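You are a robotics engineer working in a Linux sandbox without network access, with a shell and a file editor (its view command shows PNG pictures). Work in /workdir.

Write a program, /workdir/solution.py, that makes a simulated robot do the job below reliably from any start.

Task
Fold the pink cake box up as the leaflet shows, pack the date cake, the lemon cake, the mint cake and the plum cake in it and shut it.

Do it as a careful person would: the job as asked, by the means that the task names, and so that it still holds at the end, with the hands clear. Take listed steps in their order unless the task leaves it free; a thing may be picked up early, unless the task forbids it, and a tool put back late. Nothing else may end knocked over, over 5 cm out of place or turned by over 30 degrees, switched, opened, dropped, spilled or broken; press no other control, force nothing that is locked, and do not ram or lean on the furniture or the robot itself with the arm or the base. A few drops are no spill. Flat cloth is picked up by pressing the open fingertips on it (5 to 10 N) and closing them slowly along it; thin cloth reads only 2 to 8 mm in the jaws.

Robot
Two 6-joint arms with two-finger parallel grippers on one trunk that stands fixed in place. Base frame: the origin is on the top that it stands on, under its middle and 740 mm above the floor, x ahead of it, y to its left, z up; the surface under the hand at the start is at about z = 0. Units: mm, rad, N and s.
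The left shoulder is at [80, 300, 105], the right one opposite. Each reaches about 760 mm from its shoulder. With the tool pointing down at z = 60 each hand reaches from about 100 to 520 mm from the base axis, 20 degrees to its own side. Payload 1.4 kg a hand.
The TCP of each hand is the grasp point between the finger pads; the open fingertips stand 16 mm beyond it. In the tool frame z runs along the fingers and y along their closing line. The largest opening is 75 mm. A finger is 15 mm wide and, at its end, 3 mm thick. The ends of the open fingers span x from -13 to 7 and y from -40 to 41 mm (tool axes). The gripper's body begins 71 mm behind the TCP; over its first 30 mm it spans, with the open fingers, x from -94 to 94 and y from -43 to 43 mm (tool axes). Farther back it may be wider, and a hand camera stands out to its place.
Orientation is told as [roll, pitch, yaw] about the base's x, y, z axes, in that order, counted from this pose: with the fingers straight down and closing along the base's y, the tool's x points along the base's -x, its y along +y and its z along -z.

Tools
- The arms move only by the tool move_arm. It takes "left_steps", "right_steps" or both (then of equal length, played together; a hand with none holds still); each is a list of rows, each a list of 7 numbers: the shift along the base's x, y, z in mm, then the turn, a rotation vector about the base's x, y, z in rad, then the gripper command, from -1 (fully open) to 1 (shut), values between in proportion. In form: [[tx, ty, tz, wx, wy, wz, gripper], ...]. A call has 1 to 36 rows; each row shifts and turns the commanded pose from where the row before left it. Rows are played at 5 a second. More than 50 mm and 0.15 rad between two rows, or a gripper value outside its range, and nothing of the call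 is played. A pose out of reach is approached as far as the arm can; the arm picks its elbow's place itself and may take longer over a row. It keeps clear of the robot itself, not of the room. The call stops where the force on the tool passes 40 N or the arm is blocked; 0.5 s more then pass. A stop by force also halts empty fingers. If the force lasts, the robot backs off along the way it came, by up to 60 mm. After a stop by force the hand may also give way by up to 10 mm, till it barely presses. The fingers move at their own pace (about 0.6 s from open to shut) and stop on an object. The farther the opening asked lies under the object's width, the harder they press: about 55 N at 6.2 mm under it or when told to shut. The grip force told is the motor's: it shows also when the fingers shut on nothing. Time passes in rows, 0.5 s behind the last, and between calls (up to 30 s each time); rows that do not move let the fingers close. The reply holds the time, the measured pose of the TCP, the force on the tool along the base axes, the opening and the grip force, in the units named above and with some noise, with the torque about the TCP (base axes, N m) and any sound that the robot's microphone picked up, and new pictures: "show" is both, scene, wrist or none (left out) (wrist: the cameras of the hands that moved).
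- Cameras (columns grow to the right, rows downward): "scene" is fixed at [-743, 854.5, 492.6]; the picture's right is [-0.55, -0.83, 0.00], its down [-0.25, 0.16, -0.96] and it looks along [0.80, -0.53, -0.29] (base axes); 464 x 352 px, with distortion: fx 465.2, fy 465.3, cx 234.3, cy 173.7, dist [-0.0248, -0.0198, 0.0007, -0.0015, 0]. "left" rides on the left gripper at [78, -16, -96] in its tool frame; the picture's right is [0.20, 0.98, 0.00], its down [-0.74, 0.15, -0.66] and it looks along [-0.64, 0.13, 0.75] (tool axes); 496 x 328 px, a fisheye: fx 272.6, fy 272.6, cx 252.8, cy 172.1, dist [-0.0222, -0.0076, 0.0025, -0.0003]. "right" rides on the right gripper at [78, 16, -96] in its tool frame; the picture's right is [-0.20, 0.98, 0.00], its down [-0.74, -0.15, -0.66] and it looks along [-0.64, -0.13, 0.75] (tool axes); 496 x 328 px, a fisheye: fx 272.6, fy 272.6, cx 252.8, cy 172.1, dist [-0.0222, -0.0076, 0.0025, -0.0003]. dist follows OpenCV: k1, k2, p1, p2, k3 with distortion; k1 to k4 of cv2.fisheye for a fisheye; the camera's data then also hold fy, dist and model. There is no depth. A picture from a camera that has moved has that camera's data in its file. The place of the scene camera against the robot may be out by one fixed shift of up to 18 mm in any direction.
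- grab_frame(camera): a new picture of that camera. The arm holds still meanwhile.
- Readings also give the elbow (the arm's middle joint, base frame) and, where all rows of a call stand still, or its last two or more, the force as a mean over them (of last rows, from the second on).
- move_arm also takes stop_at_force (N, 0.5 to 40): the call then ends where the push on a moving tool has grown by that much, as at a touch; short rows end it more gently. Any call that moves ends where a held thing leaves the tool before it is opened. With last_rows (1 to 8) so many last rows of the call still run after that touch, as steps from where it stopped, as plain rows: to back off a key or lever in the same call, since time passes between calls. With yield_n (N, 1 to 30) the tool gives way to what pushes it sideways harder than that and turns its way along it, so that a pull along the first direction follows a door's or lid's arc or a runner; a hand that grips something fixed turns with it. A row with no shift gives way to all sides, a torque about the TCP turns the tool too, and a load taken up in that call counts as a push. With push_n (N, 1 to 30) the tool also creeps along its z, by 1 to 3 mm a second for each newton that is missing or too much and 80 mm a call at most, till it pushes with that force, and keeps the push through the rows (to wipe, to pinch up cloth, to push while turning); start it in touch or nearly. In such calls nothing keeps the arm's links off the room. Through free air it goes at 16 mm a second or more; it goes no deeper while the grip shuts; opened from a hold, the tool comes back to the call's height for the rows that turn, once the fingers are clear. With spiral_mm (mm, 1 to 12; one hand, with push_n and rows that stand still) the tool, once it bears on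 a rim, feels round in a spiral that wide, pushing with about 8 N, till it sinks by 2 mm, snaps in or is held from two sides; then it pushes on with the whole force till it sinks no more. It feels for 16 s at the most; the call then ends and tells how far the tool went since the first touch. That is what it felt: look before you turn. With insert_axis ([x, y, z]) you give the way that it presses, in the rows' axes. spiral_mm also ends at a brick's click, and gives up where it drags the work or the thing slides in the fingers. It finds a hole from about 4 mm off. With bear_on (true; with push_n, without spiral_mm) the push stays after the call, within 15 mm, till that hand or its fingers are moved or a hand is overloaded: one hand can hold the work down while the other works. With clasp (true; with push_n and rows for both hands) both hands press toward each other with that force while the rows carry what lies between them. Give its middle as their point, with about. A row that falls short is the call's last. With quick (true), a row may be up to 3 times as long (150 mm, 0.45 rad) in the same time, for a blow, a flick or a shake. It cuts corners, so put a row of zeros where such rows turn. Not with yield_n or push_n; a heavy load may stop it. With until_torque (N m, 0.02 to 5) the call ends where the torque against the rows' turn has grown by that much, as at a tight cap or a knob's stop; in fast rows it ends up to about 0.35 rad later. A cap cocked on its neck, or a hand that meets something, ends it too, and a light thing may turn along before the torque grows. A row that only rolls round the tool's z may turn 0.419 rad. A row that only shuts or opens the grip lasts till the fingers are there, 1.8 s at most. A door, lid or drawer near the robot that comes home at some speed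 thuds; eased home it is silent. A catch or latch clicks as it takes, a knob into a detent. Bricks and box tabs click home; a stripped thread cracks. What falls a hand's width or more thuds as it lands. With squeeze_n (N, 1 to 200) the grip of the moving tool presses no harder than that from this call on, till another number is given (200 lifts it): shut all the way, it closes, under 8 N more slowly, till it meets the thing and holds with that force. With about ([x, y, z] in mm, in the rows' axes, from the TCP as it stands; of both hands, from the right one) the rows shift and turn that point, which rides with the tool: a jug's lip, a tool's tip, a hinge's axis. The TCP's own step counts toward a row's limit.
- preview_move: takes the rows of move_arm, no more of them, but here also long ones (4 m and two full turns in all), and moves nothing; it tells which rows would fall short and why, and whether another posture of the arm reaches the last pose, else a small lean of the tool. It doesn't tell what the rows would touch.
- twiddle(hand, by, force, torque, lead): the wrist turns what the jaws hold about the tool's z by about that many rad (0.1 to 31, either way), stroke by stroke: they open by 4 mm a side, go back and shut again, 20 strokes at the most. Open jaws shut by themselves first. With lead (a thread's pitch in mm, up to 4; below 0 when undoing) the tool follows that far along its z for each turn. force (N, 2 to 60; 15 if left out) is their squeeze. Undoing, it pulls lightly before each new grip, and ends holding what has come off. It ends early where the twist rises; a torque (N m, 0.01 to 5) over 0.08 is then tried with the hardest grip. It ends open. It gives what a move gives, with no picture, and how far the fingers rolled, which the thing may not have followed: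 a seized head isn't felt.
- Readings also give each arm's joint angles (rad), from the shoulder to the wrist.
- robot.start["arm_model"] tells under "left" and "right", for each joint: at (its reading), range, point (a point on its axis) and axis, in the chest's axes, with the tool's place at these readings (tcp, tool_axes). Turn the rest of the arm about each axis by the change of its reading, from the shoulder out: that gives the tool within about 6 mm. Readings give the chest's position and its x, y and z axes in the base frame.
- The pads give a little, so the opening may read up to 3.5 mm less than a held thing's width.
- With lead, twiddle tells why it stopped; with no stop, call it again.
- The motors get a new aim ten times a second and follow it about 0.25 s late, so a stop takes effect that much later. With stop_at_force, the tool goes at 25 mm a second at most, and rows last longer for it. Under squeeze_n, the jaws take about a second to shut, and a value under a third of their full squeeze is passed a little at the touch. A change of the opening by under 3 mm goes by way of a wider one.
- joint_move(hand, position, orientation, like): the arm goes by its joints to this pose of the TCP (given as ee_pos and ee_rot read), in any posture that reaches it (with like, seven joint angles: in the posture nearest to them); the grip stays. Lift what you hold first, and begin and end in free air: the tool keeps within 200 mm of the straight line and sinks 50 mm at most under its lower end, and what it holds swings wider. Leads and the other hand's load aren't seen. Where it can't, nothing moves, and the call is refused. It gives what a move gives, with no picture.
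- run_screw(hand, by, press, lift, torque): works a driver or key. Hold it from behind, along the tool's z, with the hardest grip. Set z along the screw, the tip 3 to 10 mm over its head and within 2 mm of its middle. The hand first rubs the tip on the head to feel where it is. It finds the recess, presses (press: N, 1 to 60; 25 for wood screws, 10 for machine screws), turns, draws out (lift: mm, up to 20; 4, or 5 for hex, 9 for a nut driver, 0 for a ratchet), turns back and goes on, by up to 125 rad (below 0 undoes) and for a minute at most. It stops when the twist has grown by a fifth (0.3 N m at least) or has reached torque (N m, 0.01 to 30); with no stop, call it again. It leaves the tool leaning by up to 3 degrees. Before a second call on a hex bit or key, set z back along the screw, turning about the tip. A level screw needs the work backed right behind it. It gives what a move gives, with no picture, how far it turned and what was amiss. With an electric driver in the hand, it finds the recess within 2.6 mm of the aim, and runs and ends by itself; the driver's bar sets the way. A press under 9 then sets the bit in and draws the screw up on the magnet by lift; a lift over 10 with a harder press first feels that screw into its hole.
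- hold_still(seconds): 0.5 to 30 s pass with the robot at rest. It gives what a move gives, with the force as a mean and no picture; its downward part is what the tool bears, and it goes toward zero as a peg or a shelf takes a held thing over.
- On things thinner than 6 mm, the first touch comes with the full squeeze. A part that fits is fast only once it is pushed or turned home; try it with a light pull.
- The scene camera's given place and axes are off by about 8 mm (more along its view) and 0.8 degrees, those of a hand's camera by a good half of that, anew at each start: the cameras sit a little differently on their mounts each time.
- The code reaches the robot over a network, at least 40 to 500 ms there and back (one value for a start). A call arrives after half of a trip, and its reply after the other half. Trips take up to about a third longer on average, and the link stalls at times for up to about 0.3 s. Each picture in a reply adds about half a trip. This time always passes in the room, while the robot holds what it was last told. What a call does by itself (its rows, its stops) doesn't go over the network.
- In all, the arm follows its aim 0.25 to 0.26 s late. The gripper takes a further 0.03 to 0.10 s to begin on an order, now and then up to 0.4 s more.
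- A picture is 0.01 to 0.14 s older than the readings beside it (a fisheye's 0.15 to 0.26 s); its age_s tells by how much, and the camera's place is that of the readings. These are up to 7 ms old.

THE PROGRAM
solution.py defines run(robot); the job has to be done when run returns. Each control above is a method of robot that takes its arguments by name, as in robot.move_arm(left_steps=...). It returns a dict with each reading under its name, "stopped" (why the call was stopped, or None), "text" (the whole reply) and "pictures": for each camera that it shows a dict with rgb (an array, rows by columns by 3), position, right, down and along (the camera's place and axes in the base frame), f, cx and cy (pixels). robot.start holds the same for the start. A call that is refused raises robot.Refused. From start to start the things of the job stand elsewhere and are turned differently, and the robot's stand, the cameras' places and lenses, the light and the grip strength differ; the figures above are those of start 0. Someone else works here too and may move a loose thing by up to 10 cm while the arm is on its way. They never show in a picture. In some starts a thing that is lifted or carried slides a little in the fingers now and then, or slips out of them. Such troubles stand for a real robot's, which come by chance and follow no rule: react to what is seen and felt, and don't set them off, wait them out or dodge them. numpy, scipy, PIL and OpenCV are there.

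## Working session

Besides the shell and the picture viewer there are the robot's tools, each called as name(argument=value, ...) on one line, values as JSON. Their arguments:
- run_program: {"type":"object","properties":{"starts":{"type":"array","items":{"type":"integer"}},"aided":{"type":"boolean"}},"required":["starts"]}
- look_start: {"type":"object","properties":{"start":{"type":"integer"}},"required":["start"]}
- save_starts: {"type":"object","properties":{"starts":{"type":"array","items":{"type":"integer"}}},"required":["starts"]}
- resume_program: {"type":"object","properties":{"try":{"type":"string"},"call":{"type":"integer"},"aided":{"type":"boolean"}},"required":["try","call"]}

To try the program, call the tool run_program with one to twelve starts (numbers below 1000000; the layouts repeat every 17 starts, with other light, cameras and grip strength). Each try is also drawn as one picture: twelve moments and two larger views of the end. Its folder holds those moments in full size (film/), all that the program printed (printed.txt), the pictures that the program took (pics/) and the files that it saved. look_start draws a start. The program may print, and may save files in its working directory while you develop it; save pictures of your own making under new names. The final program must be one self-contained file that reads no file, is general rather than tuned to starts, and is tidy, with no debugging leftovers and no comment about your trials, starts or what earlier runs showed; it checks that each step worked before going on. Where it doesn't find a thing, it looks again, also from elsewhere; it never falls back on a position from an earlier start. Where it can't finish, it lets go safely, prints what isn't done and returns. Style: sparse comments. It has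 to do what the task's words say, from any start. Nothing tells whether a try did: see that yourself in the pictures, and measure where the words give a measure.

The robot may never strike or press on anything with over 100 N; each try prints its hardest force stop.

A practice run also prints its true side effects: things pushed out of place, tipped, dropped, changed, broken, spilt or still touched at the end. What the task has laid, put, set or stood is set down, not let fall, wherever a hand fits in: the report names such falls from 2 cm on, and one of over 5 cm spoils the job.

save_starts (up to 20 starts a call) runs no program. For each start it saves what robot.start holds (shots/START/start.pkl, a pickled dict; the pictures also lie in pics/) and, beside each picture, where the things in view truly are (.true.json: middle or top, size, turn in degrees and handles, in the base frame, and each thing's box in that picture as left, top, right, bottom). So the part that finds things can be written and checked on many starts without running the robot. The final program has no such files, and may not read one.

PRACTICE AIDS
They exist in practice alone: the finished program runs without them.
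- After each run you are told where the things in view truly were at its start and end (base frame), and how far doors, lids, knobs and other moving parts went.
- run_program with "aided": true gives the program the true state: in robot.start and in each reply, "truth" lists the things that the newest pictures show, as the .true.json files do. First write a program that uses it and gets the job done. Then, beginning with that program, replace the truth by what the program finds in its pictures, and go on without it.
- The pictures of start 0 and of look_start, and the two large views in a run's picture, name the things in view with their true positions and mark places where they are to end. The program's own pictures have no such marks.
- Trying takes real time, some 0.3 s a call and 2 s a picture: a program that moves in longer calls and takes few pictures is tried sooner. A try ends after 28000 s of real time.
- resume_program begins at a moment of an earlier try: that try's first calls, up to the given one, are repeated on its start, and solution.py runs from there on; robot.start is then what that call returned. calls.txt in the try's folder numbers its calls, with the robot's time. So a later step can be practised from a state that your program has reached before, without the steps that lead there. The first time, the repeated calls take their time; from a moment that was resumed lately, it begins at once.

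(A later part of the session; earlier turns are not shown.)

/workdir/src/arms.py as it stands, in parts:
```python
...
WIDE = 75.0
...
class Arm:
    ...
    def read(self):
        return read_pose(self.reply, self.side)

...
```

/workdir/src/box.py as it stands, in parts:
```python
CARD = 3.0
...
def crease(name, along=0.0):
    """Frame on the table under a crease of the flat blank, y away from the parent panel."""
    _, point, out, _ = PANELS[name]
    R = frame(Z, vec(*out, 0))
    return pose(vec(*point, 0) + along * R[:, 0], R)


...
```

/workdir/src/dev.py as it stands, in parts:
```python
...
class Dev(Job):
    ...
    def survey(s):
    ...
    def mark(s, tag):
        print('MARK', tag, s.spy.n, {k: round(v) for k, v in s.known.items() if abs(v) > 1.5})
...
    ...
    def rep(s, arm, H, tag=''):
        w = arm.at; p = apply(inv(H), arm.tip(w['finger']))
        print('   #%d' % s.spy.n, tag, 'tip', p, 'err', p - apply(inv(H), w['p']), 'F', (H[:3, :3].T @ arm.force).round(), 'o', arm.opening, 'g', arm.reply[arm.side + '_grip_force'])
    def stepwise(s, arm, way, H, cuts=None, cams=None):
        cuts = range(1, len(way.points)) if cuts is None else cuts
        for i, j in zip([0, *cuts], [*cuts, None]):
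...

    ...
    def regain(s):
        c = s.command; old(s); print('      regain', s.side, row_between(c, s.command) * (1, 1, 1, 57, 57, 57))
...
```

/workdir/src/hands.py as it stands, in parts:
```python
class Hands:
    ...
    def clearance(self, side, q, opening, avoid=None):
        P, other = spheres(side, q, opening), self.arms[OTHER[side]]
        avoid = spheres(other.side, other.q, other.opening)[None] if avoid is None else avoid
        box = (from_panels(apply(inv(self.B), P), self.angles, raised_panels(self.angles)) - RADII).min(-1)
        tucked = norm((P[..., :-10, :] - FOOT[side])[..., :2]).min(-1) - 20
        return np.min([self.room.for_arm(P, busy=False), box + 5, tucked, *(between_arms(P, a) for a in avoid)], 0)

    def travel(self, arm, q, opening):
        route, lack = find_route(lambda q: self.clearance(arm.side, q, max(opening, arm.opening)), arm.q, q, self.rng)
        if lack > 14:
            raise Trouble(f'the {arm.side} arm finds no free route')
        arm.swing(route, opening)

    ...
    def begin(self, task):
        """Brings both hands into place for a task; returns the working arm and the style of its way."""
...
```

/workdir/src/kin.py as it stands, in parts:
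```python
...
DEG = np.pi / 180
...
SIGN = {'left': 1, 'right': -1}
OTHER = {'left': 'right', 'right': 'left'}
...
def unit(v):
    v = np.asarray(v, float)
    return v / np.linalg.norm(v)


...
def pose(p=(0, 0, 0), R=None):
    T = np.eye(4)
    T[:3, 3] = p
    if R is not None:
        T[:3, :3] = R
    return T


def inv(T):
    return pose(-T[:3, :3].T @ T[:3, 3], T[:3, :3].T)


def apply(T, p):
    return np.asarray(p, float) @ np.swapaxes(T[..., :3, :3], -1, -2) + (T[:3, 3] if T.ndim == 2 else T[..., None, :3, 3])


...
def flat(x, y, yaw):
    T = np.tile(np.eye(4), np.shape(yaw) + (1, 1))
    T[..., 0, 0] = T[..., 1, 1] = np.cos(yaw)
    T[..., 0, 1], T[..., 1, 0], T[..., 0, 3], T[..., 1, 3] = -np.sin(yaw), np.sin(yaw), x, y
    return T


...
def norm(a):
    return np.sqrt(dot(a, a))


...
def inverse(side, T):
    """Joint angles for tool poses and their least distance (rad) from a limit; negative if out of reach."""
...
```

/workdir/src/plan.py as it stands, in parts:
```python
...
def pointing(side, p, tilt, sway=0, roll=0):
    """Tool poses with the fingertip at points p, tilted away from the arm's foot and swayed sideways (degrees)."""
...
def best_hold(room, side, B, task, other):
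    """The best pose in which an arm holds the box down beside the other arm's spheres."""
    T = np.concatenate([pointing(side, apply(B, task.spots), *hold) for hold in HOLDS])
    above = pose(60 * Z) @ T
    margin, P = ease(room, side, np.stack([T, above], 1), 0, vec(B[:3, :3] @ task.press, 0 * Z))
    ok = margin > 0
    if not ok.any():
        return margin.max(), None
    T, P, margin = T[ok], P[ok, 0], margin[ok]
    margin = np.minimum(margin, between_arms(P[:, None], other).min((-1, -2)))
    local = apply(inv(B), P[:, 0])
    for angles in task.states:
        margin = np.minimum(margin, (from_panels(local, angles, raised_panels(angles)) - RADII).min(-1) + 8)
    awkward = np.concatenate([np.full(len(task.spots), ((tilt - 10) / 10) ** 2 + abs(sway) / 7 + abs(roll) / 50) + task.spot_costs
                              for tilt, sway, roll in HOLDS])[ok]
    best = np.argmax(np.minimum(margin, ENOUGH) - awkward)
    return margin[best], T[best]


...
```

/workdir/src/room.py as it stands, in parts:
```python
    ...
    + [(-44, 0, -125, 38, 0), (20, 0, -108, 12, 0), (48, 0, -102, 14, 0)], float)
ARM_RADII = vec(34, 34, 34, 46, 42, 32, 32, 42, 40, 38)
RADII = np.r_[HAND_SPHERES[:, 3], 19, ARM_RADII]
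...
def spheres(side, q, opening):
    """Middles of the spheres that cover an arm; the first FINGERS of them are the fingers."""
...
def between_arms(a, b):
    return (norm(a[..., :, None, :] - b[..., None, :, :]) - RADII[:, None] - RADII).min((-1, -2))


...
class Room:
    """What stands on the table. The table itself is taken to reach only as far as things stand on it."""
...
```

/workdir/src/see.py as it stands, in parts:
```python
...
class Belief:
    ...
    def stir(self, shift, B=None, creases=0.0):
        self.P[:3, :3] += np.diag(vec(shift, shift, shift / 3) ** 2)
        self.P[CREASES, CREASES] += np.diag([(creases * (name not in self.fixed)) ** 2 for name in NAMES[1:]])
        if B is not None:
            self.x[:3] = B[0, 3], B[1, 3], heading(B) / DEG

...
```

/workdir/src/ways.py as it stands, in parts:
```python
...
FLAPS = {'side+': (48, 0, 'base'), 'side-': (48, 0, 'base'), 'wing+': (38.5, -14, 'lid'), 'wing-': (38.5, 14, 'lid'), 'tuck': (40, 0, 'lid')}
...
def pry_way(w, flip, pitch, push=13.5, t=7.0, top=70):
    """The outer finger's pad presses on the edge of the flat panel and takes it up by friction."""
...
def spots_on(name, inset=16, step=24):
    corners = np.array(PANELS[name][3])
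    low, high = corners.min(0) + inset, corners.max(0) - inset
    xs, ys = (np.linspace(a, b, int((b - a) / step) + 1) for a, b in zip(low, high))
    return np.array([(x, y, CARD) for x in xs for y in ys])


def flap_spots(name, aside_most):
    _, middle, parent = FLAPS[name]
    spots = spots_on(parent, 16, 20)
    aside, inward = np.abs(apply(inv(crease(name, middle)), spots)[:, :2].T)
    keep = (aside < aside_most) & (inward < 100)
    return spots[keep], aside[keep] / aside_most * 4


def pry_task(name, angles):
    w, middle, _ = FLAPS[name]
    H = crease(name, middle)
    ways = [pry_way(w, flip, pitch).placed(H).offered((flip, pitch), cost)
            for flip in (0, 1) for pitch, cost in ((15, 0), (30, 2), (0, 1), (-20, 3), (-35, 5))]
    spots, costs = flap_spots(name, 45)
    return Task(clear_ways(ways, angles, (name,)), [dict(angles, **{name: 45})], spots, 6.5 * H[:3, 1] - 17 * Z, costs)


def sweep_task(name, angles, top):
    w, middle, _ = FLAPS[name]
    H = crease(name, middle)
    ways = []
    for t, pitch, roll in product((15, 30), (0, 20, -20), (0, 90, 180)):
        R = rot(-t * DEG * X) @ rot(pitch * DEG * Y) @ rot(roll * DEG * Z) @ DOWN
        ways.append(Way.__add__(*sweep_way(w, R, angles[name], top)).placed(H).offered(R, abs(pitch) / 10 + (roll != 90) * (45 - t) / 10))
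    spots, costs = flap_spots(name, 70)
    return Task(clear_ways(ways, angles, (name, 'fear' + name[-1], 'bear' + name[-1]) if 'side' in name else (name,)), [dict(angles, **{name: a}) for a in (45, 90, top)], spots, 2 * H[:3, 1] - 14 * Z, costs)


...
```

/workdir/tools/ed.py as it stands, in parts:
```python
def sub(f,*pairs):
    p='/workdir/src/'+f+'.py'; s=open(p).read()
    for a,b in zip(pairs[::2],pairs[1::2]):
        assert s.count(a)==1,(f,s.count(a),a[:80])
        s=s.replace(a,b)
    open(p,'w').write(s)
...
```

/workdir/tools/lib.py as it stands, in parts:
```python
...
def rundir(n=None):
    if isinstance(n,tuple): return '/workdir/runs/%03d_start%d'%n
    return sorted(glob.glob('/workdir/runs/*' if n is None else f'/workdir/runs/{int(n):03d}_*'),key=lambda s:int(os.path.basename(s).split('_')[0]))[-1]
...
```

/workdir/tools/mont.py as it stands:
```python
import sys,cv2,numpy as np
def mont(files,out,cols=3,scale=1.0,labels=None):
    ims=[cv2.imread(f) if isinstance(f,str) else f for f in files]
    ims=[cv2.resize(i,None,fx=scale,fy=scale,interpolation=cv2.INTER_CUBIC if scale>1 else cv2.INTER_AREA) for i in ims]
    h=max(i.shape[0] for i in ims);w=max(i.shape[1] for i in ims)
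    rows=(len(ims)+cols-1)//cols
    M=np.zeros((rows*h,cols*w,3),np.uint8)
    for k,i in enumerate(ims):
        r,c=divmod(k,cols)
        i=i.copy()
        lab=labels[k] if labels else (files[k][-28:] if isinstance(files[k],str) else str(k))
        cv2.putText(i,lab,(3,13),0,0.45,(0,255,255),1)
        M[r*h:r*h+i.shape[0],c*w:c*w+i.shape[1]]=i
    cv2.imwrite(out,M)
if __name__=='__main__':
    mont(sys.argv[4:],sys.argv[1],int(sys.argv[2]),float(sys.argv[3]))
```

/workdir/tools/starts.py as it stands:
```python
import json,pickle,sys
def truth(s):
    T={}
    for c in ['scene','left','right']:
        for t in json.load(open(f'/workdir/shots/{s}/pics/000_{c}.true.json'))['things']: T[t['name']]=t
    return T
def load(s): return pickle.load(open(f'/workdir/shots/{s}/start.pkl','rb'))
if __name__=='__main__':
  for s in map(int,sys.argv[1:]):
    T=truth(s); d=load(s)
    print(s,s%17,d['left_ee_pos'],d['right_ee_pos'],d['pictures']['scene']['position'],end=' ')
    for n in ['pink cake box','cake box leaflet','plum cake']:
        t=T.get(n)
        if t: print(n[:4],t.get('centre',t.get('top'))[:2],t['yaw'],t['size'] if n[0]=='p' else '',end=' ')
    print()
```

```bash
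cd /workdir && cat src/job.py src/dev.py src/t1.py; cat tools/b.sh tools/o.sh tools/lib.py tools/data.py tools/ed.py
```

```text
class Job(Hands):
    def after(self, arm, shift=4, **expected):
        """Looks at what a piece of work has done; expected: crease -> (angle, doubt)."""
        self.belief.stir(shift, creases=2)
        for name, (angle, doubt) in expected.items():
            self.belief.expect(name, angle, doubt)
        return self.see(arm, *[name for name in expected if expected[name][1] > 8])

    def pry(self, name):
        w, middle, _ = FLAPS[name]
        arm, style = self.begin(pry_task(name, self.angles))
        for push in 13.5, 13.5, 15, 15:
            way = pry_way(w, *style, push).placed(self.B @ crease(name, middle))
            self.approach(arm, way)
            arm.follow(way)
            self.after(arm, **{name: (20, 20)})
            if self.gapes(name):
                break

    def gapes(self, name):
        return FLAPS[name][0] * np.sin(min(self.angles[name], 90) * DEG) > 17

    def sweep(self, name, top):
        w, middle, _ = FLAPS[name]
        arm, R = self.begin(sweep_task(name, self.angles, top))
        H = self.B @ crease(name, middle)
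        over, down = sweep_way(w, R, self.angles[name], top)
        arm.follow(over.placed(H))
        self.rep(arm, H)
        arm.follow(down.placed(H, arm.settle()))
        self.rep(arm, H)
        self.robot.hold_still(seconds=5)
        self.peek(arm)
        arm.follow(relax_way(w, R, top).placed(H))
        ears = {ear: (self.angles[ear] - 6, 8) for ear in PANELS if PANELS[ear][0] == name}
        self.after(arm, **{name: (0.58 * top, 20)}, **ears)

    def fold_flap(self, name, least, top):
        for attempt in range(5):
            if self.angles[name] >= least:
                return
            if not self.gapes(name):
                self.pry(name)
            if self.gapes(name):
                self.sweep(name, top)

    def fold_ear(self, name):
        side = PANELS[name][0]
        for attempt in range(4):
            arm, style = self.begin(ear_task(name, self.angles))
            there, back = ear_way(name, *style)
            arm.follow(there.placed(self.B), squeeze_n=28)
            self.robot.hold_still(seconds=4)
            self.peek(arm)
            arm.follow(back.placed(self.B))
            self.after(arm, 10, **{name: (0.58 * style[2], 20), side: (self.angles[side], 6)})
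            if self.angles[name] > (80 if name[0] == 'f' else 87):
                break

    def front_state(self):
        return self.angles['front'], self.angles['top'] + self.angles['inner']

    def lift_front(self):
        arm, style = self.begin(front_task(lift_way, self.angles))
        for push in 8, 8, 9, 10:
            way = lift_way(*style, push).placed(self.B @ crease('front'))
            self.approach(arm, way)
            arm.follow(way)
            self.after(arm, front=(25, 18), top=(12, 12), inner=(0, 3))
            if front_edge(*self.front_state())[2] > 35:
                break

    def seat_tabs(self):
        arm, R = self.begin(seat_task(self.angles))
        arm.follow(seat_way(R).placed(self.B @ crease('front')))
        self.see(arm)

    def raise_back(self):
        arm, style = self.begin(raise_task(self.angles))
        for way in raise_way(*style):
            arm.follow(way.placed(self.B), squeeze_n=28)
            self.see(arm)

import pickle, glob, os, traceback
np.set_printoptions(precision=1, suppress=True, linewidth=170)
PARTS = {'right side': 'side+', 'left side': 'side-', 'right front ear': 'fear+', 'left front ear': 'fear-', 'right back ear': 'bear+', 'left back ear': 'bear-', 'front wall': 'front', 'wall top': 'top', 'inner wall': 'inner', 'back wall': 'back', 'lid': 'lid', 'right lid wing': 'wing+', 'left lid wing': 'wing-', 'lid flap': 'tuck'}

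def xyh(B): return '(%.0f,%.0f,%.0f)' % (B[0, 3], B[1, 3], heading(B) / DEG)

class Spy:
    """wraps the robot: logs calls, keeps the truth"""
    def __init__(s, robot):
        s.robot = robot; s.start = robot.start
        if s.start.get('time', 1) > 0: s.start = dict(s.start if 'left_ee_pos' in s.start else robot.hold_still(seconds=0.5), pictures=pickle.load(open('/workdir/shots/1/start.pkl', 'rb'))['pictures'], truth=[])
        s.extra = int('left_ee_pos' not in robot.start); s.Refused = robot.Refused
        s.quiet = False; s.n = 0; s.log = []; s.known = {}; s.things = {}; s.B = None; s.marks = {}
        s.see(s.start)
    def __getattr__(s, name):
        def call(**kw):
            r = getattr(s.robot, name)(**kw); s.n += 1
            s.log.append(dict(r, n=s.n, call=name))
            extra = [l for l in r['text'].split('\n') if not l.startswith(('right_', 'left_', 'chest', 'time', 'left joints', 'right joints', 'stops so far')) and 'picture' not in l.lower() and not l.startswith(('truth', 'truly'))]
            if extra and name != 'grab_frame': print('   #%d' % s.n, *[e[:200] for e in extra][:3])
            if r.get('pictures'): s.see(r)
            return r
        return call
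    def see(s, r):
        o = []; s.fresh = set()
        for t in r.get('truth', []):
            s.things[t['name']] = t
            if t['name'] == 'pink cake box':
                B = flat(*t['centre'][:2], (t['yaw'] - 90) * DEG)
                if s.B is None or xyh(B) != xyh(s.B) or t.get('tilt'): o.insert(0, f"box {xyh(B)}" + (f" tilt {t['tilt']}" if t.get('tilt') else ''))
                s.B = B
            elif 'now' in t:
                k = PARTS.get(t['name'][14:], t['name'])
                if abs(t['now'] - s.known.get(k, 0)) > 0.9: o.append(f"{k}:{t['now']:.0f}")
                s.known[k] = t['now']; s.fresh.add(k)
        if o and not s.quiet: print('   #%d truth' % s.n, ', '.join(o))

class Dev(Job):
    def __init__(s, robot):
        s.spy = Spy(robot)
        Job.__init__(s, s.spy)
        s.L, s.R = s.arms['left'], s.arms['right']
    also = ()
    known = property(lambda s: s.spy.known)
    def survey(s):
        T = s.spy.things; t = T['cake box leaflet']
        c = np.array([T[n + ' cake']['centre'] for n in ('date', 'lemon', 'mint', 'plum')]); m = c.mean(0); v = c[0] - m
        s.belief.stir(0, s.spy.B)
        s.room = Room(flat(*t['centre'][:2], t['yaw'] * DEG), flat(m[0], m[1], np.arctan2(v[1], v[0]) + np.pi / 4), s.B)
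        for arm in s.L, s.R:
            views = []
            for x in 60, -150, -50:
                q = s.outlooks(arm, apply(s.B, x * X), (70, 140)); s.travel(arm, q[min(len(views) * 10, len(q) - 1)], 75); views.append((s.snap(arm).q, arm.view))
            arm.seat, plain = camera_seat([v for _, v in views], arm.mount); print('seat', apply(arm.mount @ inv(arm.seat), TIP), round(plain, 2))
            for q, arm.view in views: sight = s.sight(arm, q); s.belief.update(sight); s.report(sight, ())
    def peek(s, *cams):
        for c in cams + s.also: s.spy.grab_frame(camera=getattr(c, 'side', c))
    def snap(s, arm):
        s.spy.quiet = True; sight = Job.snap(s, arm); s.spy.quiet = False
        s.prior = pickle.dumps(s.belief.__dict__)
        return sight
    def report(s, sight, names):
        b = s.belief; D = inv(s.spy.B) @ s.B; a = s.angles
        print('   #%d see %s %.2f h%.1f' % (s.spy.n, sight.side[0], b.share, b.haze(sight, names)), xyh(s.spy.B), 'd(%.0f,%.0f,%.1f)' % (*D[:2, 3], heading(D) / DEG),
              *['%s %.0f(%+.0f~%.0f)' % (k, s.known.get(k, 0), a[k] - s.known.get(k, 0), b.doubt(k)) + '?' * (k not in s.spy.fresh) for k in NAMES[1:] if k in names or k in s.spy.fresh and abs(a[k] - s.known[k]) > 5])
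        s.spy.log[-1].setdefault('looks', []).append(dict(side=sight.side, q=sight.q, seat=sight.seat, range=sight.range, view=sight.view.__dict__, prior=s.prior, post=pickle.dumps(b.__dict__), known=dict(s.known), B=s.spy.B))
    def note(s, tag, plan):
        print(tag, xyh(plan.B), plan.side, plan.way.style if not isinstance(plan.way.style, np.ndarray) else (plan.way.style[:, 2], plan.way.style[:, 0]), round(plan.score), '' if plan.hold is None else 'hold %s %s' % (apply(inv(plan.B) @ plan.hold, TIP), plan.hold[:3, 2]))
    def mark(s, tag):
        print('MARK', tag, s.spy.n, {k: round(v) for k, v in s.known.items() if abs(v) > 1.5})
        own = {k: v for k, v in s.__dict__.items() if k not in ('robot', 'spy', 'arms', 'L', 'R', 'holding', 'belief')}
        s.spy.marks[tag] = pickle.dumps(dict(n=s.spy.n, known=dict(s.known), things=dict(s.spy.things), B=s.spy.B, holding=s.holding and s.holding.side, belief=s.belief.__dict__, own=dict(own, room=s.room.__dict__),
                                arms={h: {k: v for k, v in a.__dict__.items() if k not in ('robot', 'other', 'belief', 'view')} for h, a in s.arms.items()}))
    def resume(s, run, tag):
        m = pickle.loads(pickle.load(open(glob.glob(f'/workdir/runs/{run:03d}_*')[0] + '/marks.pkl', 'rb'))[tag])
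        s.spy.n, s.spy.known, s.spy.things, s.spy.B = m['n'] + s.spy.extra, m['known'], m['things'], m['B']
        s.belief.__dict__.update(m['belief'])
        for h, a in s.arms.items(): a.__dict__.update(m['arms'][h])
        s.__dict__.update(m['own']); s.room = Room.__new__(Room); s.room.__dict__.update(m['own']['room']); s.holding = m['holding'] and s.arms[m['holding']]
    def rep(s, arm, H, tag=''):
        w = arm.at; p = apply(inv(H), arm.tip(w['finger']))
        print('   #%d' % s.spy.n, tag, 'tip', p, 'err', p - apply(inv(H), w['p']), 'F', (H[:3, :3].T @ arm.force).round(), 'o', arm.opening, 'g', arm.reply[arm.side + '_grip_force'])
    def stepwise(s, arm, way, H, cuts=None, cams=None):
        cuts = range(1, len(way.points)) if cuts is None else cuts
        for i, j in zip([0, *cuts], [*cuts, None]):
            arm.follow(way[i:j].placed(H)); s.rep(arm, H); s.peek(*(cams or [arm]))

def watch_regain():
    old = Arm.regain
    def regain(s):
        c = s.command; old(s); print('      regain', s.side, row_between(c, s.command) * (1, 1, 1, 57, 57, 57))
    Arm.regain = regain

def run(robot):
    d = Dev(robot)
    try: main(d)
    except Exception: print(traceback.format_exc()[-1200:])
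    finally:
        pickle.dump(d.spy.log, open('log.pkl', 'wb')); pickle.dump(d.spy.marks, open('marks.pkl', 'wb')); print(' ' * 3000)

def main(d):
    d.survey(); d.mark('survey')
    for s in '+-': d.fold_flap('side' + s, 76, 142); d.mark('side' + s)
    for n in 'fear+', 'fear-', 'bear+', 'bear-': d.fold_ear(n)
    d.mark('ears')
    d.lift_front(); d.mark('lifted')
#!/bin/bash
cd /workdir; cat $(for f in $(cat src/LIB) dev "$@"; do echo src/$f.py; done) > solution.py; python3 -m py_compile solution.py
#!/bin/bash
# print output of last run, montage of pictures
cd /workdir; R=$(ls -d runs/* | sort -V | tail -1); echo $R; date +%H:%M; cut -c1-${W:-190} $R/printed.txt | grep -v '^ *$' | tail -${N:-70}
python3 tools/mont.py view/a.png ${1:-4} ${2:-1} $(ls $R/pics/*.png | grep -v /000_ | tail -${3:-16}) 
import sys,pickle,glob,json,os
sys.path.insert(0,'/workdir/tools')
from mont import mont
import starts
for _f in open('/workdir/src/LIB').read().split(): exec(compile(open(f'/workdir/src/{_f}.py').read(),_f+'.py','exec'))
np.set_printoptions(precision=2,suppress=True,linewidth=170)
def rundir(n=None):
    if isinstance(n,tuple): return '/workdir/runs/%03d_start%d'%n
    return sorted(glob.glob('/workdir/runs/*' if n is None else f'/workdir/runs/{int(n):03d}_*'),key=lambda s:int(os.path.basename(s).split('_')[0]))[-1]
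def log(n=None): return pickle.load(open(rundir(n)+'/log.pkl','rb'))
def bgr(a): return np.ascontiguousarray(a[...,::-1])
LEAF={6:(560,-160,175),13:(330,-560,125),15:(600,-160,175)}
def layout(s):
    T=starts.truth(s); t=T['pink cake box']; B=flat(*t['centre'][:2],(t['yaw']-90)*DEG)
    t=T.get('cake box leaflet'); l=(*t['centre'][:2],t['yaw']) if t else LEAF[s]
    c=np.array([T[n+' cake']['centre'] for n in('date','lemon','mint','plum')]); m=c.mean(0); v=c[0]-m
    return Room(flat(l[0],l[1],l[2]*DEG),flat(m[0],m[1],np.arctan2(v[1],v[0])+np.pi/4),B),B
ALL=[0,1,2,20,4,5,6,7,8,9,10,11,12,13,14,15,16]
def xyh(B): return '(%d,%d,%d)'%(B[0,3],B[1,3],heading(B)/DEG)
PARTS = {'right side': 'side+', 'left side': 'side-', 'right front ear': 'fear+', 'left front ear': 'fear-', 'right back ear': 'bear+', 'left back ear': 'bear-', 'front wall': 'front', 'wall top': 'top', 'inner wall': 'inner', 'back wall': 'back', 'lid': 'lid', 'right lid wing': 'wing+', 'left lid wing': 'wing-', 'lid flap': 'tuck'}
def shots(runs):
    out=[]
    for n in runs:
        try: L=log(n)
        except Exception: continue
        start=int(rundir(n).split('start')[1]); known={}; B=None
        m=re.search(r"d\.resume\((\d+), '([^']+)'\)",open(rundir(n)+'/solution.py').read().split('def main')[-1])
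        if m:
            try:
                k=pickle.loads(pickle.load(open(rundir(int(m[1]))+'/marks.pkl','rb'))[m[2]]); known={('tuck' if 'flap' in a else a):b for a,b in k['known'].items()}; B=k['B']
            except Exception as e: known=None
        if known is None: continue
        last=None
        for r in L:
            fresh=set()
            if 'left_ee_pos' in r: last=r
            for t in r.get('truth',[]) if r.get('pictures') else []:
                if t['name']=='pink cake box': B=flat(*t['centre'][:2],(t['yaw']-90)*DEG); fresh.add('base'); tilt=t.get('tilt',0)
                elif 'now' in t: k=PARTS[t['name'][14:]]; known[k]=t['now']; fresh.add(k)
            for c,p in (r.get('pictures') or {}).items():
                if c!='scene' and B is not None and last:
                    out.append(dict(run=n,n=r['n'],start=start,side=c,pic=p,r=last,B=B,angles={k:known.get(k,0.0) for k in PANELS},fresh=fresh))
    return out
def overlay(sight,bel,text='',k=1):
    im=bgr(sight.view.rgb).astype(float); im*=120/np.median(im.max(-1)); m=cv2.resize(sight.range,im.shape[1::-1],interpolation=cv2.INTER_NEAREST)<900; im[m]+=(35,10,0); im=np.clip(im,0,255).astype(np.uint8)
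    if k!=1: im=cv2.resize(im,None,fx=k,fy=k,interpolation=cv2.INTER_CUBIC)
    e=Edges(sight,forward(sight.side,sight.q+bel.offsets(sight.side))[0]@sight.seat,*bel.box(bel.x))
    if len(e.p):
      miss,plain=sight.offsets(e,3); sup=plain*np.exp(-.5*(miss/1.5)**2)>.4
      for uv,s,g in zip(e.uv,e.sure,sup):
        col=((0,255,0) if g else (0,0,255)) if s else ((255,255,0) if g else (255,0,0))
        cv2.circle(im,tuple(int(x) for x in np.round(((uv+.5)*k-.5)*8)),9,col,-1,cv2.LINE_AA,3)
    for i,t in enumerate(text.split('\n')): cv2.putText(im,t,(3,im.shape[0]-8-14*i),0,0.42,(0,255,255),1)
    return im
def sheet(ims,cols,out='/workdir/view/a.png',k=1):
    ims=list(ims)+[0*ims[0]]*(-len(ims)%cols)
    a=np.vstack([np.hstack(ims[i:i+cols]) for i in range(0,len(ims),cols)])
    cv2.imwrite(out,a if k==1 else cv2.resize(a,None,fx=k,fy=k,interpolation=cv2.INTER_AREA))
def sight_of(s,bel):
    v=View(s['pic']); side=s['side']; q=inverse(side,v.T@inv(M[side]))[0]; q=q+sag(side,q); o=OTHER[side]
    C=forward(side,q+bel.offsets(side))[0]@seat[side]
    balls=np.vstack([np.c_[spheres(o,inverse(o,read_pose(s['r'],o))[0]+bel.offsets(o),s['r'][o+'_opening']),RADII],STAND_BALLS]); balls[:,:3]=apply(inv(C),balls[:,:3])
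    return Sight(v,side,q,seat[side],s['r'][side+'_opening'],balls)
def sub(f,*pairs):
    p='/workdir/src/'+f+'.py'; s=open(p).read()
    for a,b in zip(pairs[::2],pairs[1::2]):
        assert s.count(a)==1,(f,s.count(a),a[:80])
        s=s.replace(a,b)
    open(p,'w').write(s)
def cut(f,a,b,new):
    """replace from a up to (not including) b; b None: to the end"""
    p='/workdir/src/'+f+'.py'; s=open(p).read()
    assert s.count(a)==1,(f,s.count(a),a)
    i=s.index(a); j=len(s) if b is None else s.index(b,i+1)
    open(p,'w').write(s[:i]+new+s[j:])
def add(f,new): open('/workdir/src/'+f+'.py','a').write(new)
```

```bash
cd /workdir && python3 tools/mont.py view/a.png 2 1.5 start0/pics/000_scene.png start0/pics/000_left.png; cat runs/067_start5/printed.txt | grep -v '^ *$' | cut -c1-170 | head -60; ls runs/067_start5
```

```text
   #0 truth box (365,193,-30)
seat [ 3.  -2.3  5.2] 0.75
   #6 see l 0.90 h1.2 (365,193,-30) d(9,5,-1.3)
   #6 see l 0.92 h0.6 (365,193,-30) d(9,3,-0.3)
   #6 see l 0.92 h0.5 (365,193,-30) d(10,3,-0.1)
seat [ 7.2 -1.1 18.2] 0.76
   #12 see r 0.89 h1.1 (365,193,-30) d(4,1,-1.1)
   #12 see r 0.91 h0.4 (365,193,-30) d(3,-1,-1.5)
   #12 see r 0.91 h0.4 (365,193,-30) d(4,-2,-1.4)
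MARK survey 12 {}
plan (367,190,-31) left (0, 0) 13 hold [-10.1  -0.    3. ] [ 0.5  0.2 -0.8]
   #17 see l 0.90 h0.5 (365,194,-30) d(8,-2,-2.0)
   #19 see l 0.90 h0.7 (366,194,-30) d(8,-1,-1.8) side+ 0(+0~3)
   #21 see l 0.90 h0.7 (366,194,-30) d(9,-1,-1.8) side+ 0(+0~3)
   #24 see l 0.90 h0.7 (366,194,-30) d(9,0,-2.0) side+ 4(-0~3)
   #27 see l 0.88 h0.6 (366,195,-30) d(11,-1,-2.0) side+ 26(-2~2)
   #28 right hand out of reach, approached as far as the arm can: row 8 (row 8: the arm would meet the other arm; short by 28.0 mm and 0.017 rad)
'+-': d.fold_flap('side' + s, 76, 142); d.mark('side' + s)
                   ~~~~~~~~~~~^^^^^^^^^^^^^^^^^^^^^
  File "solution.py", line 1499, in fold_flap
    self.sweep(name, top)
    ~~~~~~~~~~^^^^^^^^^^^
  File "solution.py", line 1479, in sweep
    arm, R = self.begin(sweep_task(name, self.angles, top))
             ~~~~~~~~~~^^^^^^^^^^^^^^^^^^^^^^^^^^^^^^^^^^^^
  File "solution.py", line 1439, in begin
    plan = self.arrange(task)
  File "solution.py", line 1417, in arrange
    self.let_go()
    ~~~~~~~~~~~^^
  File "solution.py", line 1401, in let_go
    arm.follow(Way(points=[arm.at]).to(force=0.7 * arm.at['force'] * Z).to().to(arm.at['p'] * (1, 1, 0) + 63 * Z, speed=30))
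    ~~~~~~~~~~^^^^^^^^^^^^^^^^^^^^^^^^^^^^^^^^^^^^^^^^^^^^^^^^^^^^^^^^^^^^^^^^^^^^^^^^^^^^^^^^^^^^^^^^^^^^^^^^^^^^^^^^^^^^^^
  File "solution.py", line 429, in follow
    return self.play(q, load, [0 if w['shut'] else w['opening'] for w in fine], **options)
           ~~~~~~~~~^^^^^^^^^^^^^^^^^^^^^^^^^^^^^^^^^^^^^^^^^^^^^^^^^^^^^^^^^^^^^^^^^^^^^^
  File "solution.py", line 485, in play
    raise Barred(f'on the {self.side}, {refusal[2]}')
<run_path>.Barred: on the right, the arm would meet the other arm
calls.txt
film
film.png
log.pkl
marks.pkl
pics
printed.txt
solution.py
```

View /workdir/view/a.png

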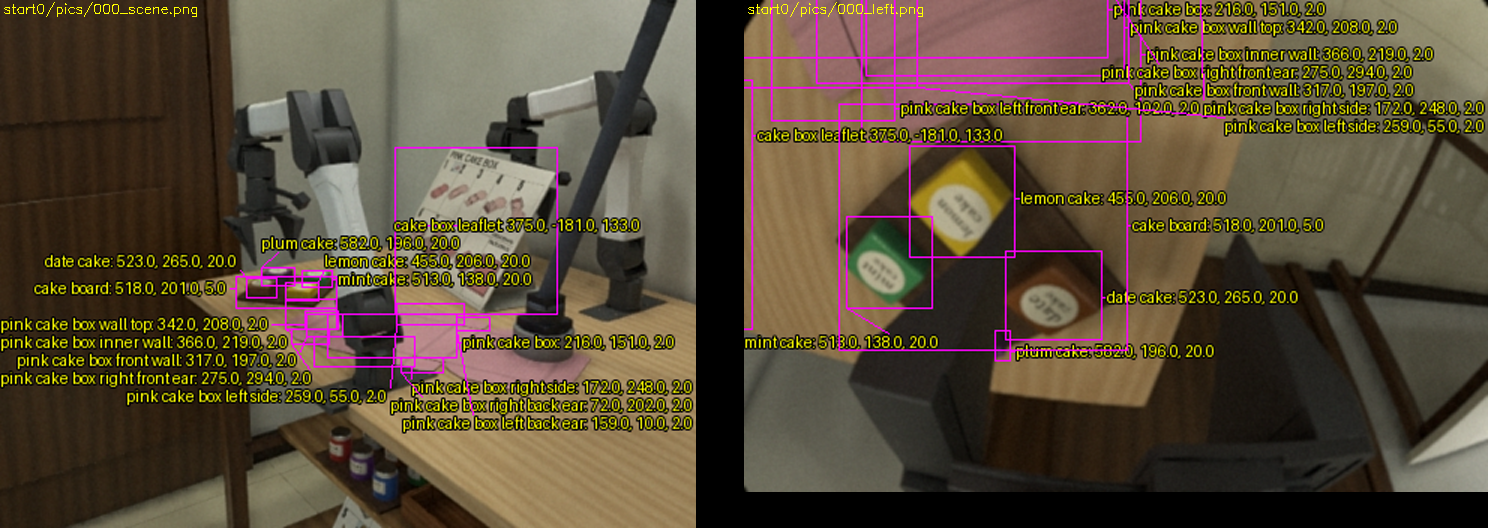

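```bash
cd /workdir && cat > src/t2.py <<'EOF'

def main(d):
    T = d.spy.things; t = T['cake box leaflet']
    c = np.array([T[n + ' cake']['centre'] for n in ('date', 'lemon', 'mint', 'plum')]); m = c.mean(0); v = c[0] - m
    d.belief.stir(0, d.spy.B)
    d.room = Room(flat(*t['centre'][:2], t['yaw'] * DEG), flat(m[0], m[1], np.arctan2(v[1], v[0]) + np.pi / 4), d.B)
    rng = np.random.default_rng(1); out = []; robot = d.spy.robot
    for it in range(40):
        arm = (d.L, d.R)[it % 2]; s = SIGN[arm.side]; o = rng.choice([0, 0, 60])
        for _ in range(200):
            p = rng.uniform((170, 40, 50), (340, 150, 110)) * (1, s, 1)
            q, reach = inverse(arm.side, pointing(arm.side, p, *rng.uniform((-10, -20, -110), (40, 20, 110))))
            if reach > 0.1 and d.clearance(arm.side, q, o) > 30 and between_arms(spheres(arm.side, q, o), spheres(arm.other.side, arm.other.q, arm.other.opening)) > 45: break
        else: continue
        try: d.travel(arm, q, o)
        except Trouble as e: print(e); arm.regain(); continue
        if it < 1: continue
        for a in d.L, d.R:
            for k in range(5):
                v = unit(a.other.read[:3, 3] - a.read[:3, 3] + rng.normal(size=3) * (60, 60, 40)) * 6
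                r = robot.preview_move(**{a.side + '_steps': [[*map(float, v), 0, 0, 0, float(1 - 2 * a.asked / WIDE)]] * 36})
                out.append(dict(side=a.side, command=a.command, read=a.read, other=a.other.read, ocommand=a.other.command, o=a.opening, oo=a.other.opening, v=v, text=r['text']))
    print(out[0]['text'][:900])
    pickle.dump(out, open('probe.pkl', 'wb'))
EOF
tools/b.sh t2
```

```text
(no output)
```

run_program(starts=[1], aided=true)

```text
start 1: the program ran to its end; ended at 220 s after 430 calls; force stops 0; side effects: none; picture: runs/068_start1/film.png
truly, at the start (base frame, mm): pink cake box middle [316.0, 192.0, 2.0], turned 103.0 degrees; date cake middle [674.0, 112.0, 20.0], turned 104.0 degrees; pink cake box inside top [314.0, 192.0, 3.0], turned 103.0 degrees; lemon cake middle [659.0, 201.0, 20.0], turned 100.0 degrees; mint cake middle [570.0, 185.0, 20.0], turned 104.0 degrees; plum cake middle [585.0, 97.0, 20.0], turned 92.0 degrees; pink cake box right front ear middle [402.0, 320.0, 2.0], turned to -0.0 degrees (shut 90.0, open 0.0); pink cake box front wall middle [424.0, 217.0, 2.0], turned to -0.0 degrees (shut 90.0, open 0.0); pink cake box wall top middle [451.0, 223.0, 2.0], turned to -0.0 degrees (shut 90.0, open 0.0); pink cake box inner wall middle [477.0, 230.0, 2.0], turned to 0.0 degrees (shut 90.0, open 0.0); pink cake box right side middle [292.0, 295.0, 2.0], turned to 0.0 degrees (shut 90.0, open 0.0); pink cake box left front ear middle [449.0, 115.0, 2.0], turned to -0.0 degrees (shut 90.0, open 0.0); pink cake box right back ear middle [185.0, 270.0, 2.0], turned to 0.0 degrees (shut 90.0, open 0.0); pink cake box left side middle [340.0, 89.0, 2.0], turned to 0.0 degrees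 (shut 90.0, open 0.0); cake box leaflet middle [601.0, -169.0, 133.0], turned 166.0 degrees; pink cake box back wall middle [208.0, 167.0, 2.0], turned to -0.0 degrees (shut 90.0, open 0.0)
truly, at the end (base frame, mm): pink cake box middle [316.0, 192.0, 2.0], turned 103.0 degrees; date cake middle [674.0, 112.0, 20.0], turned 104.0 degrees; pink cake box inside top [314.0, 192.0, 3.0], turned 103.0 degrees; lemon cake middle [659.0, 201.0, 20.0], turned 100.0 degrees; mint cake middle [570.0, 185.0, 20.0], turned 104.0 degrees; plum cake middle [585.0, 97.0, 20.0], turned 92.0 degrees; pink cake box back wall middle [208.0, 167.0, 2.0], turned to -0.0 degrees (shut 90.0, open 0.0); pink cake box lid middle [105.0, 143.0, 2.0], turned to 0.0 degrees (shut 90.0, open 0.0); pink cake box left back ear middle [232.0, 65.0, 2.0], turned to 0.0 degrees (shut 90.0, open 0.0); pink cake box left lid wing middle [124.0, 50.0, 2.0], turned to 0.0 degrees (shut 90.0, open 0.0); pink cake box right back ear middle [185.0, 270.0, 2.0], turned to 0.0 degrees (shut 90.0, open 0.0); pink cake box right lid wing middle [81.0, 236.0, 2.0], turned to 0.0 degrees (shut 90.0, open 0.0); pink cake box left side middle [340.0, 89.0, 2.0], turned to 0.0 degrees (shut 90.0, open 0.0); pink cake box lid flap middle [7.0, 121.0, 2.0], turned to 0.0 degrees (shut 90.0, open 0.0); pink cake box right side middle [292.0, 295.0, 2.0], turned to 0.0 degrees (shut 90.0, open 0.0); pink cake box front wall middle [424.0, 217.0, 2.0], turned to -0.0 degrees (shut 90.0, open 0.0)
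truly, parts that move: pink cake box right front ear turns from 90 (shut) to 0 (open) degrees: -0 at the start, -0 to -0 on the way, -0 at the end; pink cake box front wall turns from 90 (shut) to 0 (open) degrees: -0 at the start, -0 to -0 on the way, -0 at the end; pink cake box wall top turns from 90 (shut) to 0 (open) degrees: -0 at the start, -0 to -0 on the way, -0 at the end; pink cake box inner wall turns from 90 (shut) to 0 (open) degrees: 0 at the start, 0 to 0 on the way, 0 at the end; pink cake box right side turns from 90 (shut) to 0 (open) degrees: 0 at the start, 0 to 0 on the way, 0 at the end; pink cake box left front ear turns from 90 (shut) to 0 (open) degrees: -0 at the start, -0 to -0 on the way, -0 at the end; pink cake box right back ear turns from 90 (shut) to 0 (open) degrees: 0 at the start, 0 to 0 on the way, 0 at the end; pink cake box left side turns from 90 (shut) to 0 (open) degrees: 0 at the start, 0 to 0 on the way, 0 at the end
```

```bash
cd /workdir && cut -c1-600 runs/068_start1/printed.txt | grep -v '^ *$' | tail -8; cat > /tmp/a.py <<'EOF'
exec(open('/workdir/tools/lib.py').read())
out=pickle.load(open(rundir(68)+'/probe.pkl','rb'))
import collections
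print(collections.Counter(re.sub(r'[\d.]+','N',o['text'])[:200] for o in out).most_common(5))
EOF
python3 /tmp/a.py
```

```text
   #0 truth box (316,192,13)
left hand would fall short: row 27, 28, 29, 30, 31, 32, 33, 34, 35, 36 (row 27: the arm would meet the other arm; short by 5.0 mm and 0.0 rad; no clear posture reaches the last pose from here; it does with the tool turned by [-0.506, 0.14, -0.035] rad about the base axes)
[('every row is in reach', 109), ('left hand would fall short: row N, N, N, N, N, N, N, N, N, N, N (row N: the arm would meet the other arm; short by N mm and N rad; no clear posture reaches the last pose from here; it does with the to', 7), ('left hand would fall short: row N, N, N, N, N, N, N, N, N, N, N, N, N, N, N, N, N, N (row N: the arm would meet the other arm; short by N mm and N rad; no clear posture reaches the last pose from here', 7), ('left hand would fall short: row N, N, N, N, N, N, N, N, N, N, N, N, N, N, N, N, N, N, N, N, N, N, N, N, N (row N: the arm would meet the other arm; short by N mm and N rad; no clear posture reaches th', 7), ('right hand would fall short: row N, N, N, N, N, N, N, N, N, N, N, N, N, N (row N: the arm would meet the other arm; short by N mm and N rad; no clear posture reaches the last pose from here; it does w', 7)]
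```

```bash
cd /workdir && cat > /tmp/a.py <<'EOF'
exec(open('/workdir/tools/lib.py').read())
out=pickle.load(open(rundir(68)+'/probe.pkl','rb'))
rows=[];free=[];data=[]
for o in out:
    m=re.search(r'row (\d+): the arm would meet ([^;]*); short by ([\d.]+)',o['text'])
    k=int(m[1]) if m else 37
    if not m and 'every' not in o['text']: continue
    s=o['side']; Po=spheres(OTHER[s],inverse(OTHER[s],o['other'])[0],o['oo'])
    P=spheres(s,inverse(s,np.array([pose(o['v']*i)@o['command'] for i in range(k+1)]))[0],o['o'])
    D=norm(P[:,:,None]-Po)-RADII[:,None]-RADII
    free.append(D[:-1].min())
    if m and 'other' in m[2]:
        i,j=np.unravel_index(D[-1].argmin(),D[-1].shape); rows.append((D[-1].min(),min(i,j),max(i,j),k))
rows=np.array(rows); print(len(rows),np.percentile(rows[:,0],[0,10,25,50,75,90,100]),np.percentile(free,[0,5,10,25]))
import collections
g=collections.defaultdict(list)
for d,i,j,k in rows: g[int(i),int(j)].append(round(d))
for k in sorted(g): print(k,sorted(g[k]),end='; ')
EOF
python3 /tmp/a.py
```

```text
228 [-41.05 -28.09 -19.65  -7.04   1.95   9.11  23.54] [-44.25 -32.44 -28.23 -18.6 ]
(3, 12) [-28, -14]; (3, 15) [-21, -18]; (4, 14) [-18, -12]; (5, 14) [-31, 3, 10]; (5, 15) [-6]; (5, 19) [-20]; (9, 13) [-20]; (10, 12) [-14, -7]; (10, 13) [-27, -11]; (10, 14) [-24, -23, -15, -10, -8, -4]; (10, 15) [-10]; (10, 17) [-14]; (11, 12) [-20, -14, -10, -5, -1]; (11, 13) [-7]; (11, 14) [-32, -28, -27, -26, -20, -3]; (11, 15) [-32, -25, -21, -7, 6, 11]; (12, 12) [-39, -28]; (12, 14) [-28, -21, -18, -16, -16, -14, -9, -6, -5, -5, -3, 0, 0, 3, 7]; (12, 15) [-36, -32, -28, -17, -12, -5]; (12, 19) [-28, -23, -23, -21]; (13, 14) [-41, -25, 2]; (13, 15) [-32, -29, -27, -22, -22, -18, -17]; (13, 18) [-27, -18]; (13, 19) [-36, -30, -28, -22, -13, -13, 5]; (14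, 14) [-28, -18, -17, -14, -13, -12, -11, -10, -9, -8, -3, -3]; (14, 15) [-34, -31, -31, -26, -19, -18, -8, -7, -6, 5, 9]; (14, 16) [0, 2, 4]; (14, 28) [10]; (14, 29) [-25, -3, 2, 2, 6]; (15, 15) [-41, -39, -32, -30, -29, -28, -28, -22, -21, -11, -10, -5, 4]; (15, 16) [-8, 13]; (15, 19) [-9]; (15, 29) [-11, -1, 4]; (16, 19) [-23, -22, -20, -19, -18, -15, -13]; (16, 29) [-3, -2, -2, 0, 1]; (17, 19) [-11]; (18, 18) [-13]; (19, 28) [-3]; (19, 29) [-10, 0, 1, 6, 9, 10, 10, 11, 11, 11, 12, 14]; (25, 29) [24]; (28, 29) [-10, -7, -5, -5, -4, -4, -2, -2, 0, 0, 2, 2, 7, 10]; (29, 29) [-16, -10, -7, -7, -7, -4, -4, -3, -2, -2, -2, -2, -2, -1, 0, 0, 1, 1, 1, 2, 2, 3, 4, 4, 4, 4, 5, 5, 5, 5, 5, 6, 7, 8, 8, 9, 9, 9, 10, 11, 12, 12, 14, 14, 17, 17, 22]; 
```

```bash
cd /workdir && cat > /tmp/e.py <<'EOF'
exec(open('/workdir/tools/ed.py').read())
sub('room','42, 40, 38)','42, 42, 46)')
sub('plan',"""    T, P, margin = T[ok], P[ok, 0], margin[ok]
    margin = np.minimum(margin, between_arms(P[:, None], other).min((-1, -2)))
""","""    T, P, lifted, margin = T[ok], P[ok, 0], P[ok, 1, 0], margin[ok]
    margin = np.min([margin, between_arms(P[:, None], other).min((-1, -2)), between_arms(lifted, other[0, 0])], 0)
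""")
sub('ways',"""def flap_spots(name, aside_most):
    _, middle, parent = FLAPS[name]
    spots = spots_on(parent, 16, 20)
    aside, inward = np.abs(apply(inv(crease(name, middle)), spots)[:, :2].T)
    keep = (aside < aside_most) & (inward < 100)
    return spots[keep], aside[keep] / aside_most * 4
""","""def flap_spots(name, asides):
    spots = np.array([(aside, -inward, CARD) for aside in asides for inward in (25, 45, 65, 85, 105)])
    return apply(crease(name, FLAPS[name][1]), spots), np.abs(spots[:, 0]) / 15
""","flap_spots(name, 45)","flap_spots(name, [0])","flap_spots(name, 70)","flap_spots(name, range(-50, 51, 25))")
EOF
python3 /tmp/e.py; cat > src/t2.py <<'EOF'

def main(d):
    d.survey(); d.mark('survey')
    name = 'side+'; w, middle, _ = FLAPS[name]
    arm, style = d.begin(pry_task(name, d.angles)); d.mark('begun')
    H = d.B @ crease(name, middle); d.also = ('right',)
    d.stepwise(arm, pry_way(w, *style, 13.5)[:12], H, [2, 3, 4, 6, 7, 8, 9, 10, 11])
    d.rep(arm.other, H)
EOF
tools/b.sh t2
```

```text
(no output)
```

run_program(starts=[5], aided=true)

```text
start 5: the program ran to its end; ended at 43 s after 47 calls; force stops 0; side effects: cake box is still touched; cake box right side is still touched; picture: runs/069_start5/film.png
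truly, at the start (base frame, mm): pink cake box middle [365.0, 193.0, 2.0], turned 60.0 degrees; date cake middle [601.0, 187.0, 20.0], turned -45.0 degrees; pink cake box inside top [363.0, 194.0, 3.0], turned 60.0 degrees; lemon cake middle [660.0, 119.0, 20.0], turned -49.0 degrees; mint cake middle [728.0, 178.0, 20.0], turned -45.0 degrees; plum cake middle [669.0, 246.0, 20.0], turned -57.0 degrees; pink cake box right side middle [418.0, 285.0, 2.0], turned to 0.0 degrees (shut 90.0, open 0.0); pink cake box right back ear middle [322.0, 340.0, 2.0], turned to 0.0 degrees (shut 90.0, open 0.0); pink cake box back wall middle [269.0, 249.0, 2.0], turned to -0.0 degrees (shut 90.0, open 0.0); pink cake box right front ear middle [515.0, 228.0, 2.0], turned to -0.0 degrees (shut 90.0, open 0.0); pink cake box front wall middle [461.0, 138.0, 2.0], turned to -0.0 degrees (shut 90.0, open 0.0); cake box leaflet middle [539.0, -149.0, 133.0], turned 177.0 degrees; pink cake box right lid wing middle [223.0, 386.0, 2.0], turned to 0.0 degrees (shut 90.0, open 0.0); pink cake box wall top middle [484.0, 124.0, 2.0], turned to -0.0 degrees (shut 90.0, open 0.0); pink cake box left side middle [312.0, 102.0, 2.0], turned to -0.0 degrees (shut 90.0, open 0.0); pink cake box lid middle [178.0, 301.0, 2.0], turned to 0.0 degrees (shut 90.0, open 0.0)
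truly, at the end (base frame, mm): pink cake box middle [365.0, 193.0, 2.0], turned 60.0 degrees; date cake middle [601.0, 187.0, 20.0], turned -45.0 degrees; pink cake box inside top [364.0, 194.0, 3.0], turned 60.0 degrees; lemon cake middle [660.0, 119.0, 20.0], turned -49.0 degrees; mint cake middle [728.0, 178.0, 20.0], turned -45.0 degrees; plum cake middle [669.0, 246.0, 20.0], turned -57.0 degrees; pink cake box right side middle [418.0, 284.0, 6.0], turned to 10.1 degrees (shut 90.0, open 0.0); pink cake box left side middle [312.0, 102.0, 2.0], turned to 0.0 degrees (shut 90.0, open 0.0); pink cake box right front ear middle [515.0, 228.0, 6.0], turned to -0.0 degrees (shut 90.0, open 0.0); pink cake box front wall middle [461.0, 138.0, 2.0], turned to 0.0 degrees (shut 90.0, open 0.0); pink cake box right back ear middle [322.0, 339.0, 6.0], turned to 0.0 degrees (shut 90.0, open 0.0); pink cake box back wall middle [269.0, 249.0, 2.0], turned to 0.1 degrees (shut 90.0, open 0.0); pink cake box left front ear middle [410.0, 46.0, 2.0], turned to 0.0 degrees (shut 90.0, open 0.0); pink cake box left back ear middle [217.0, 157.0, 2.0], turned to 0.0 degrees (shut 90.0, open 0.0); pink cake box wall top middle [485.0, 124.0, 2.0], turned to -0.0 degrees (shut 90.0, open 0.0); pink cake box inner wall middle [508.0, 111.0, 2.0], turned to -0.0 degrees (shut 90.0, open 0.0)
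truly, parts that move: pink cake box right side turns from 90 (shut) to 0 (open) degrees: 0 at the start, 0 to 10.1 on the way, 10.1 at the end; pink cake box right back ear turns from 90 (shut) to 0 (open) degrees: 0 at the start, 0 to 0 on the way, 0 at the end; pink cake box back wall turns from 90 (shut) to 0 (open) degrees: -0 at the start, -0 to 0.1 on the way, 0.1 at the end; pink cake box right front ear turns from 90 (shut) to 0 (open) degrees: -0 at the start, -0 to -0 on the way, -0 at the end; pink cake box front wall turns from 90 (shut) to 0 (open) degrees: -0 at the start, -0 to -0 on the way, 0 at the end; pink cake box right lid wing turns from 90 (shut) to 0 (open) degrees: 0 at the start, 0 to 0 on the way, 0 at the end; pink cake box wall top turns from 90 (shut) to 0 (open) degrees: -0 at the start, -0 to -0 on the way, -0 at the end; pink cake box left side turns from 90 (shut) to 0 (open) degrees: -0 at the start, -0 to -0 on the way, 0 at the end
```

```bash
cd /workdir && N=28 W=170 tools/o.sh 4 0.8 16
```

```text
runs/069_start5
02:11
   #0 truth box (365,193,-30)
seat [ 3.  -2.2  5.2] 0.75
   #6 see l 0.90 h1.2 (365,193,-30) d(9,5,-1.1)
   #6 see l 0.92 h0.6 (365,193,-30) d(8,3,-0.2)
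   #6 see l 0.92 h0.5 (365,193,-30) d(9,3,-0.1)
seat [ 7.2 -1.1 18.2] 0.76
   #12 see r 0.89 h1.1 (365,193,-30) d(4,1,-1.1)
   #12 see r 0.90 h0.4 (365,193,-30) d(3,-1,-1.5)
   #12 see r 0.90 h0.4 (365,193,-30) d(4,-2,-1.4)
MARK survey 12 {}
plan (367,190,-31) left (0, 0) 14 hold [ -0.  -23.5   3. ] [ 0.2  0.4 -0.9]
   #17 see l 0.88 h0.5 (365,193,-30) d(7,-2,-1.9)
MARK begun 17 {}
   #18  tip [ 3.  59.3 19. ] err [ 3.   1.3 -1. ] F [-0. -1. -1.] o 59.8 g 0.1
   #21  tip [ 2.2 57.4  4.3] err [2.2 0.4 4.3] F [ -2.  -1. -11.] o 59.8 g 0.2
   #24  tip [ 2.6 51.7  4.2] err [2.6 6.7 4.2] F [-2. -7. -5.] o 60.2 g 2.1
   #27  tip [ 4.  53.7  4.7] err [4.  8.7 4.7] F [  0. -14.  -2.] o 61.2 g 7.2
   #28 truth box (365,194,-30)
   #30  tip [ 4.3 53.8  3.8] err [4.3 9.9 0.5] F [  2. -13.  -0.] o 61.2 g 7.2
   #32 truth box (365,193,-30)
   #33  tip [ 4.2 53.7  3.8] err [ 4.2 10.2 -2.9] F [  0. -14.   1.] o 61.2 g 7.7
   #36  tip [ 3.8 52.9  9.1] err [ 3.8 10.  -0.8] F [  0. -16.   1.] o 61.2 g 7.5
   #37 truth side+:7
   #39  tip [ 4.2 53.   9.4] err [ 4.2 10.8 -3.8] F [ -2. -16.   1.] o 61.2 g 7.5
   #42  tip [ 4.2 53.   9.2] err [ 4.2 11.9 -7.2] F [ -1. -18.   1.] o 61.2 g 8.3
   #45  tip [ 3.8 52.8 12.1] err [ 3.8 13.3 -8.2] F [  2. -15.   2.] o 61.2 g 7.4
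   #46 truth side+:10
   #47  tip [  -3.3 -107.6    9.9] err [-0.3 -2.2  6.9] F [  1.   8. -21.] o 0.0 g 43.1
```

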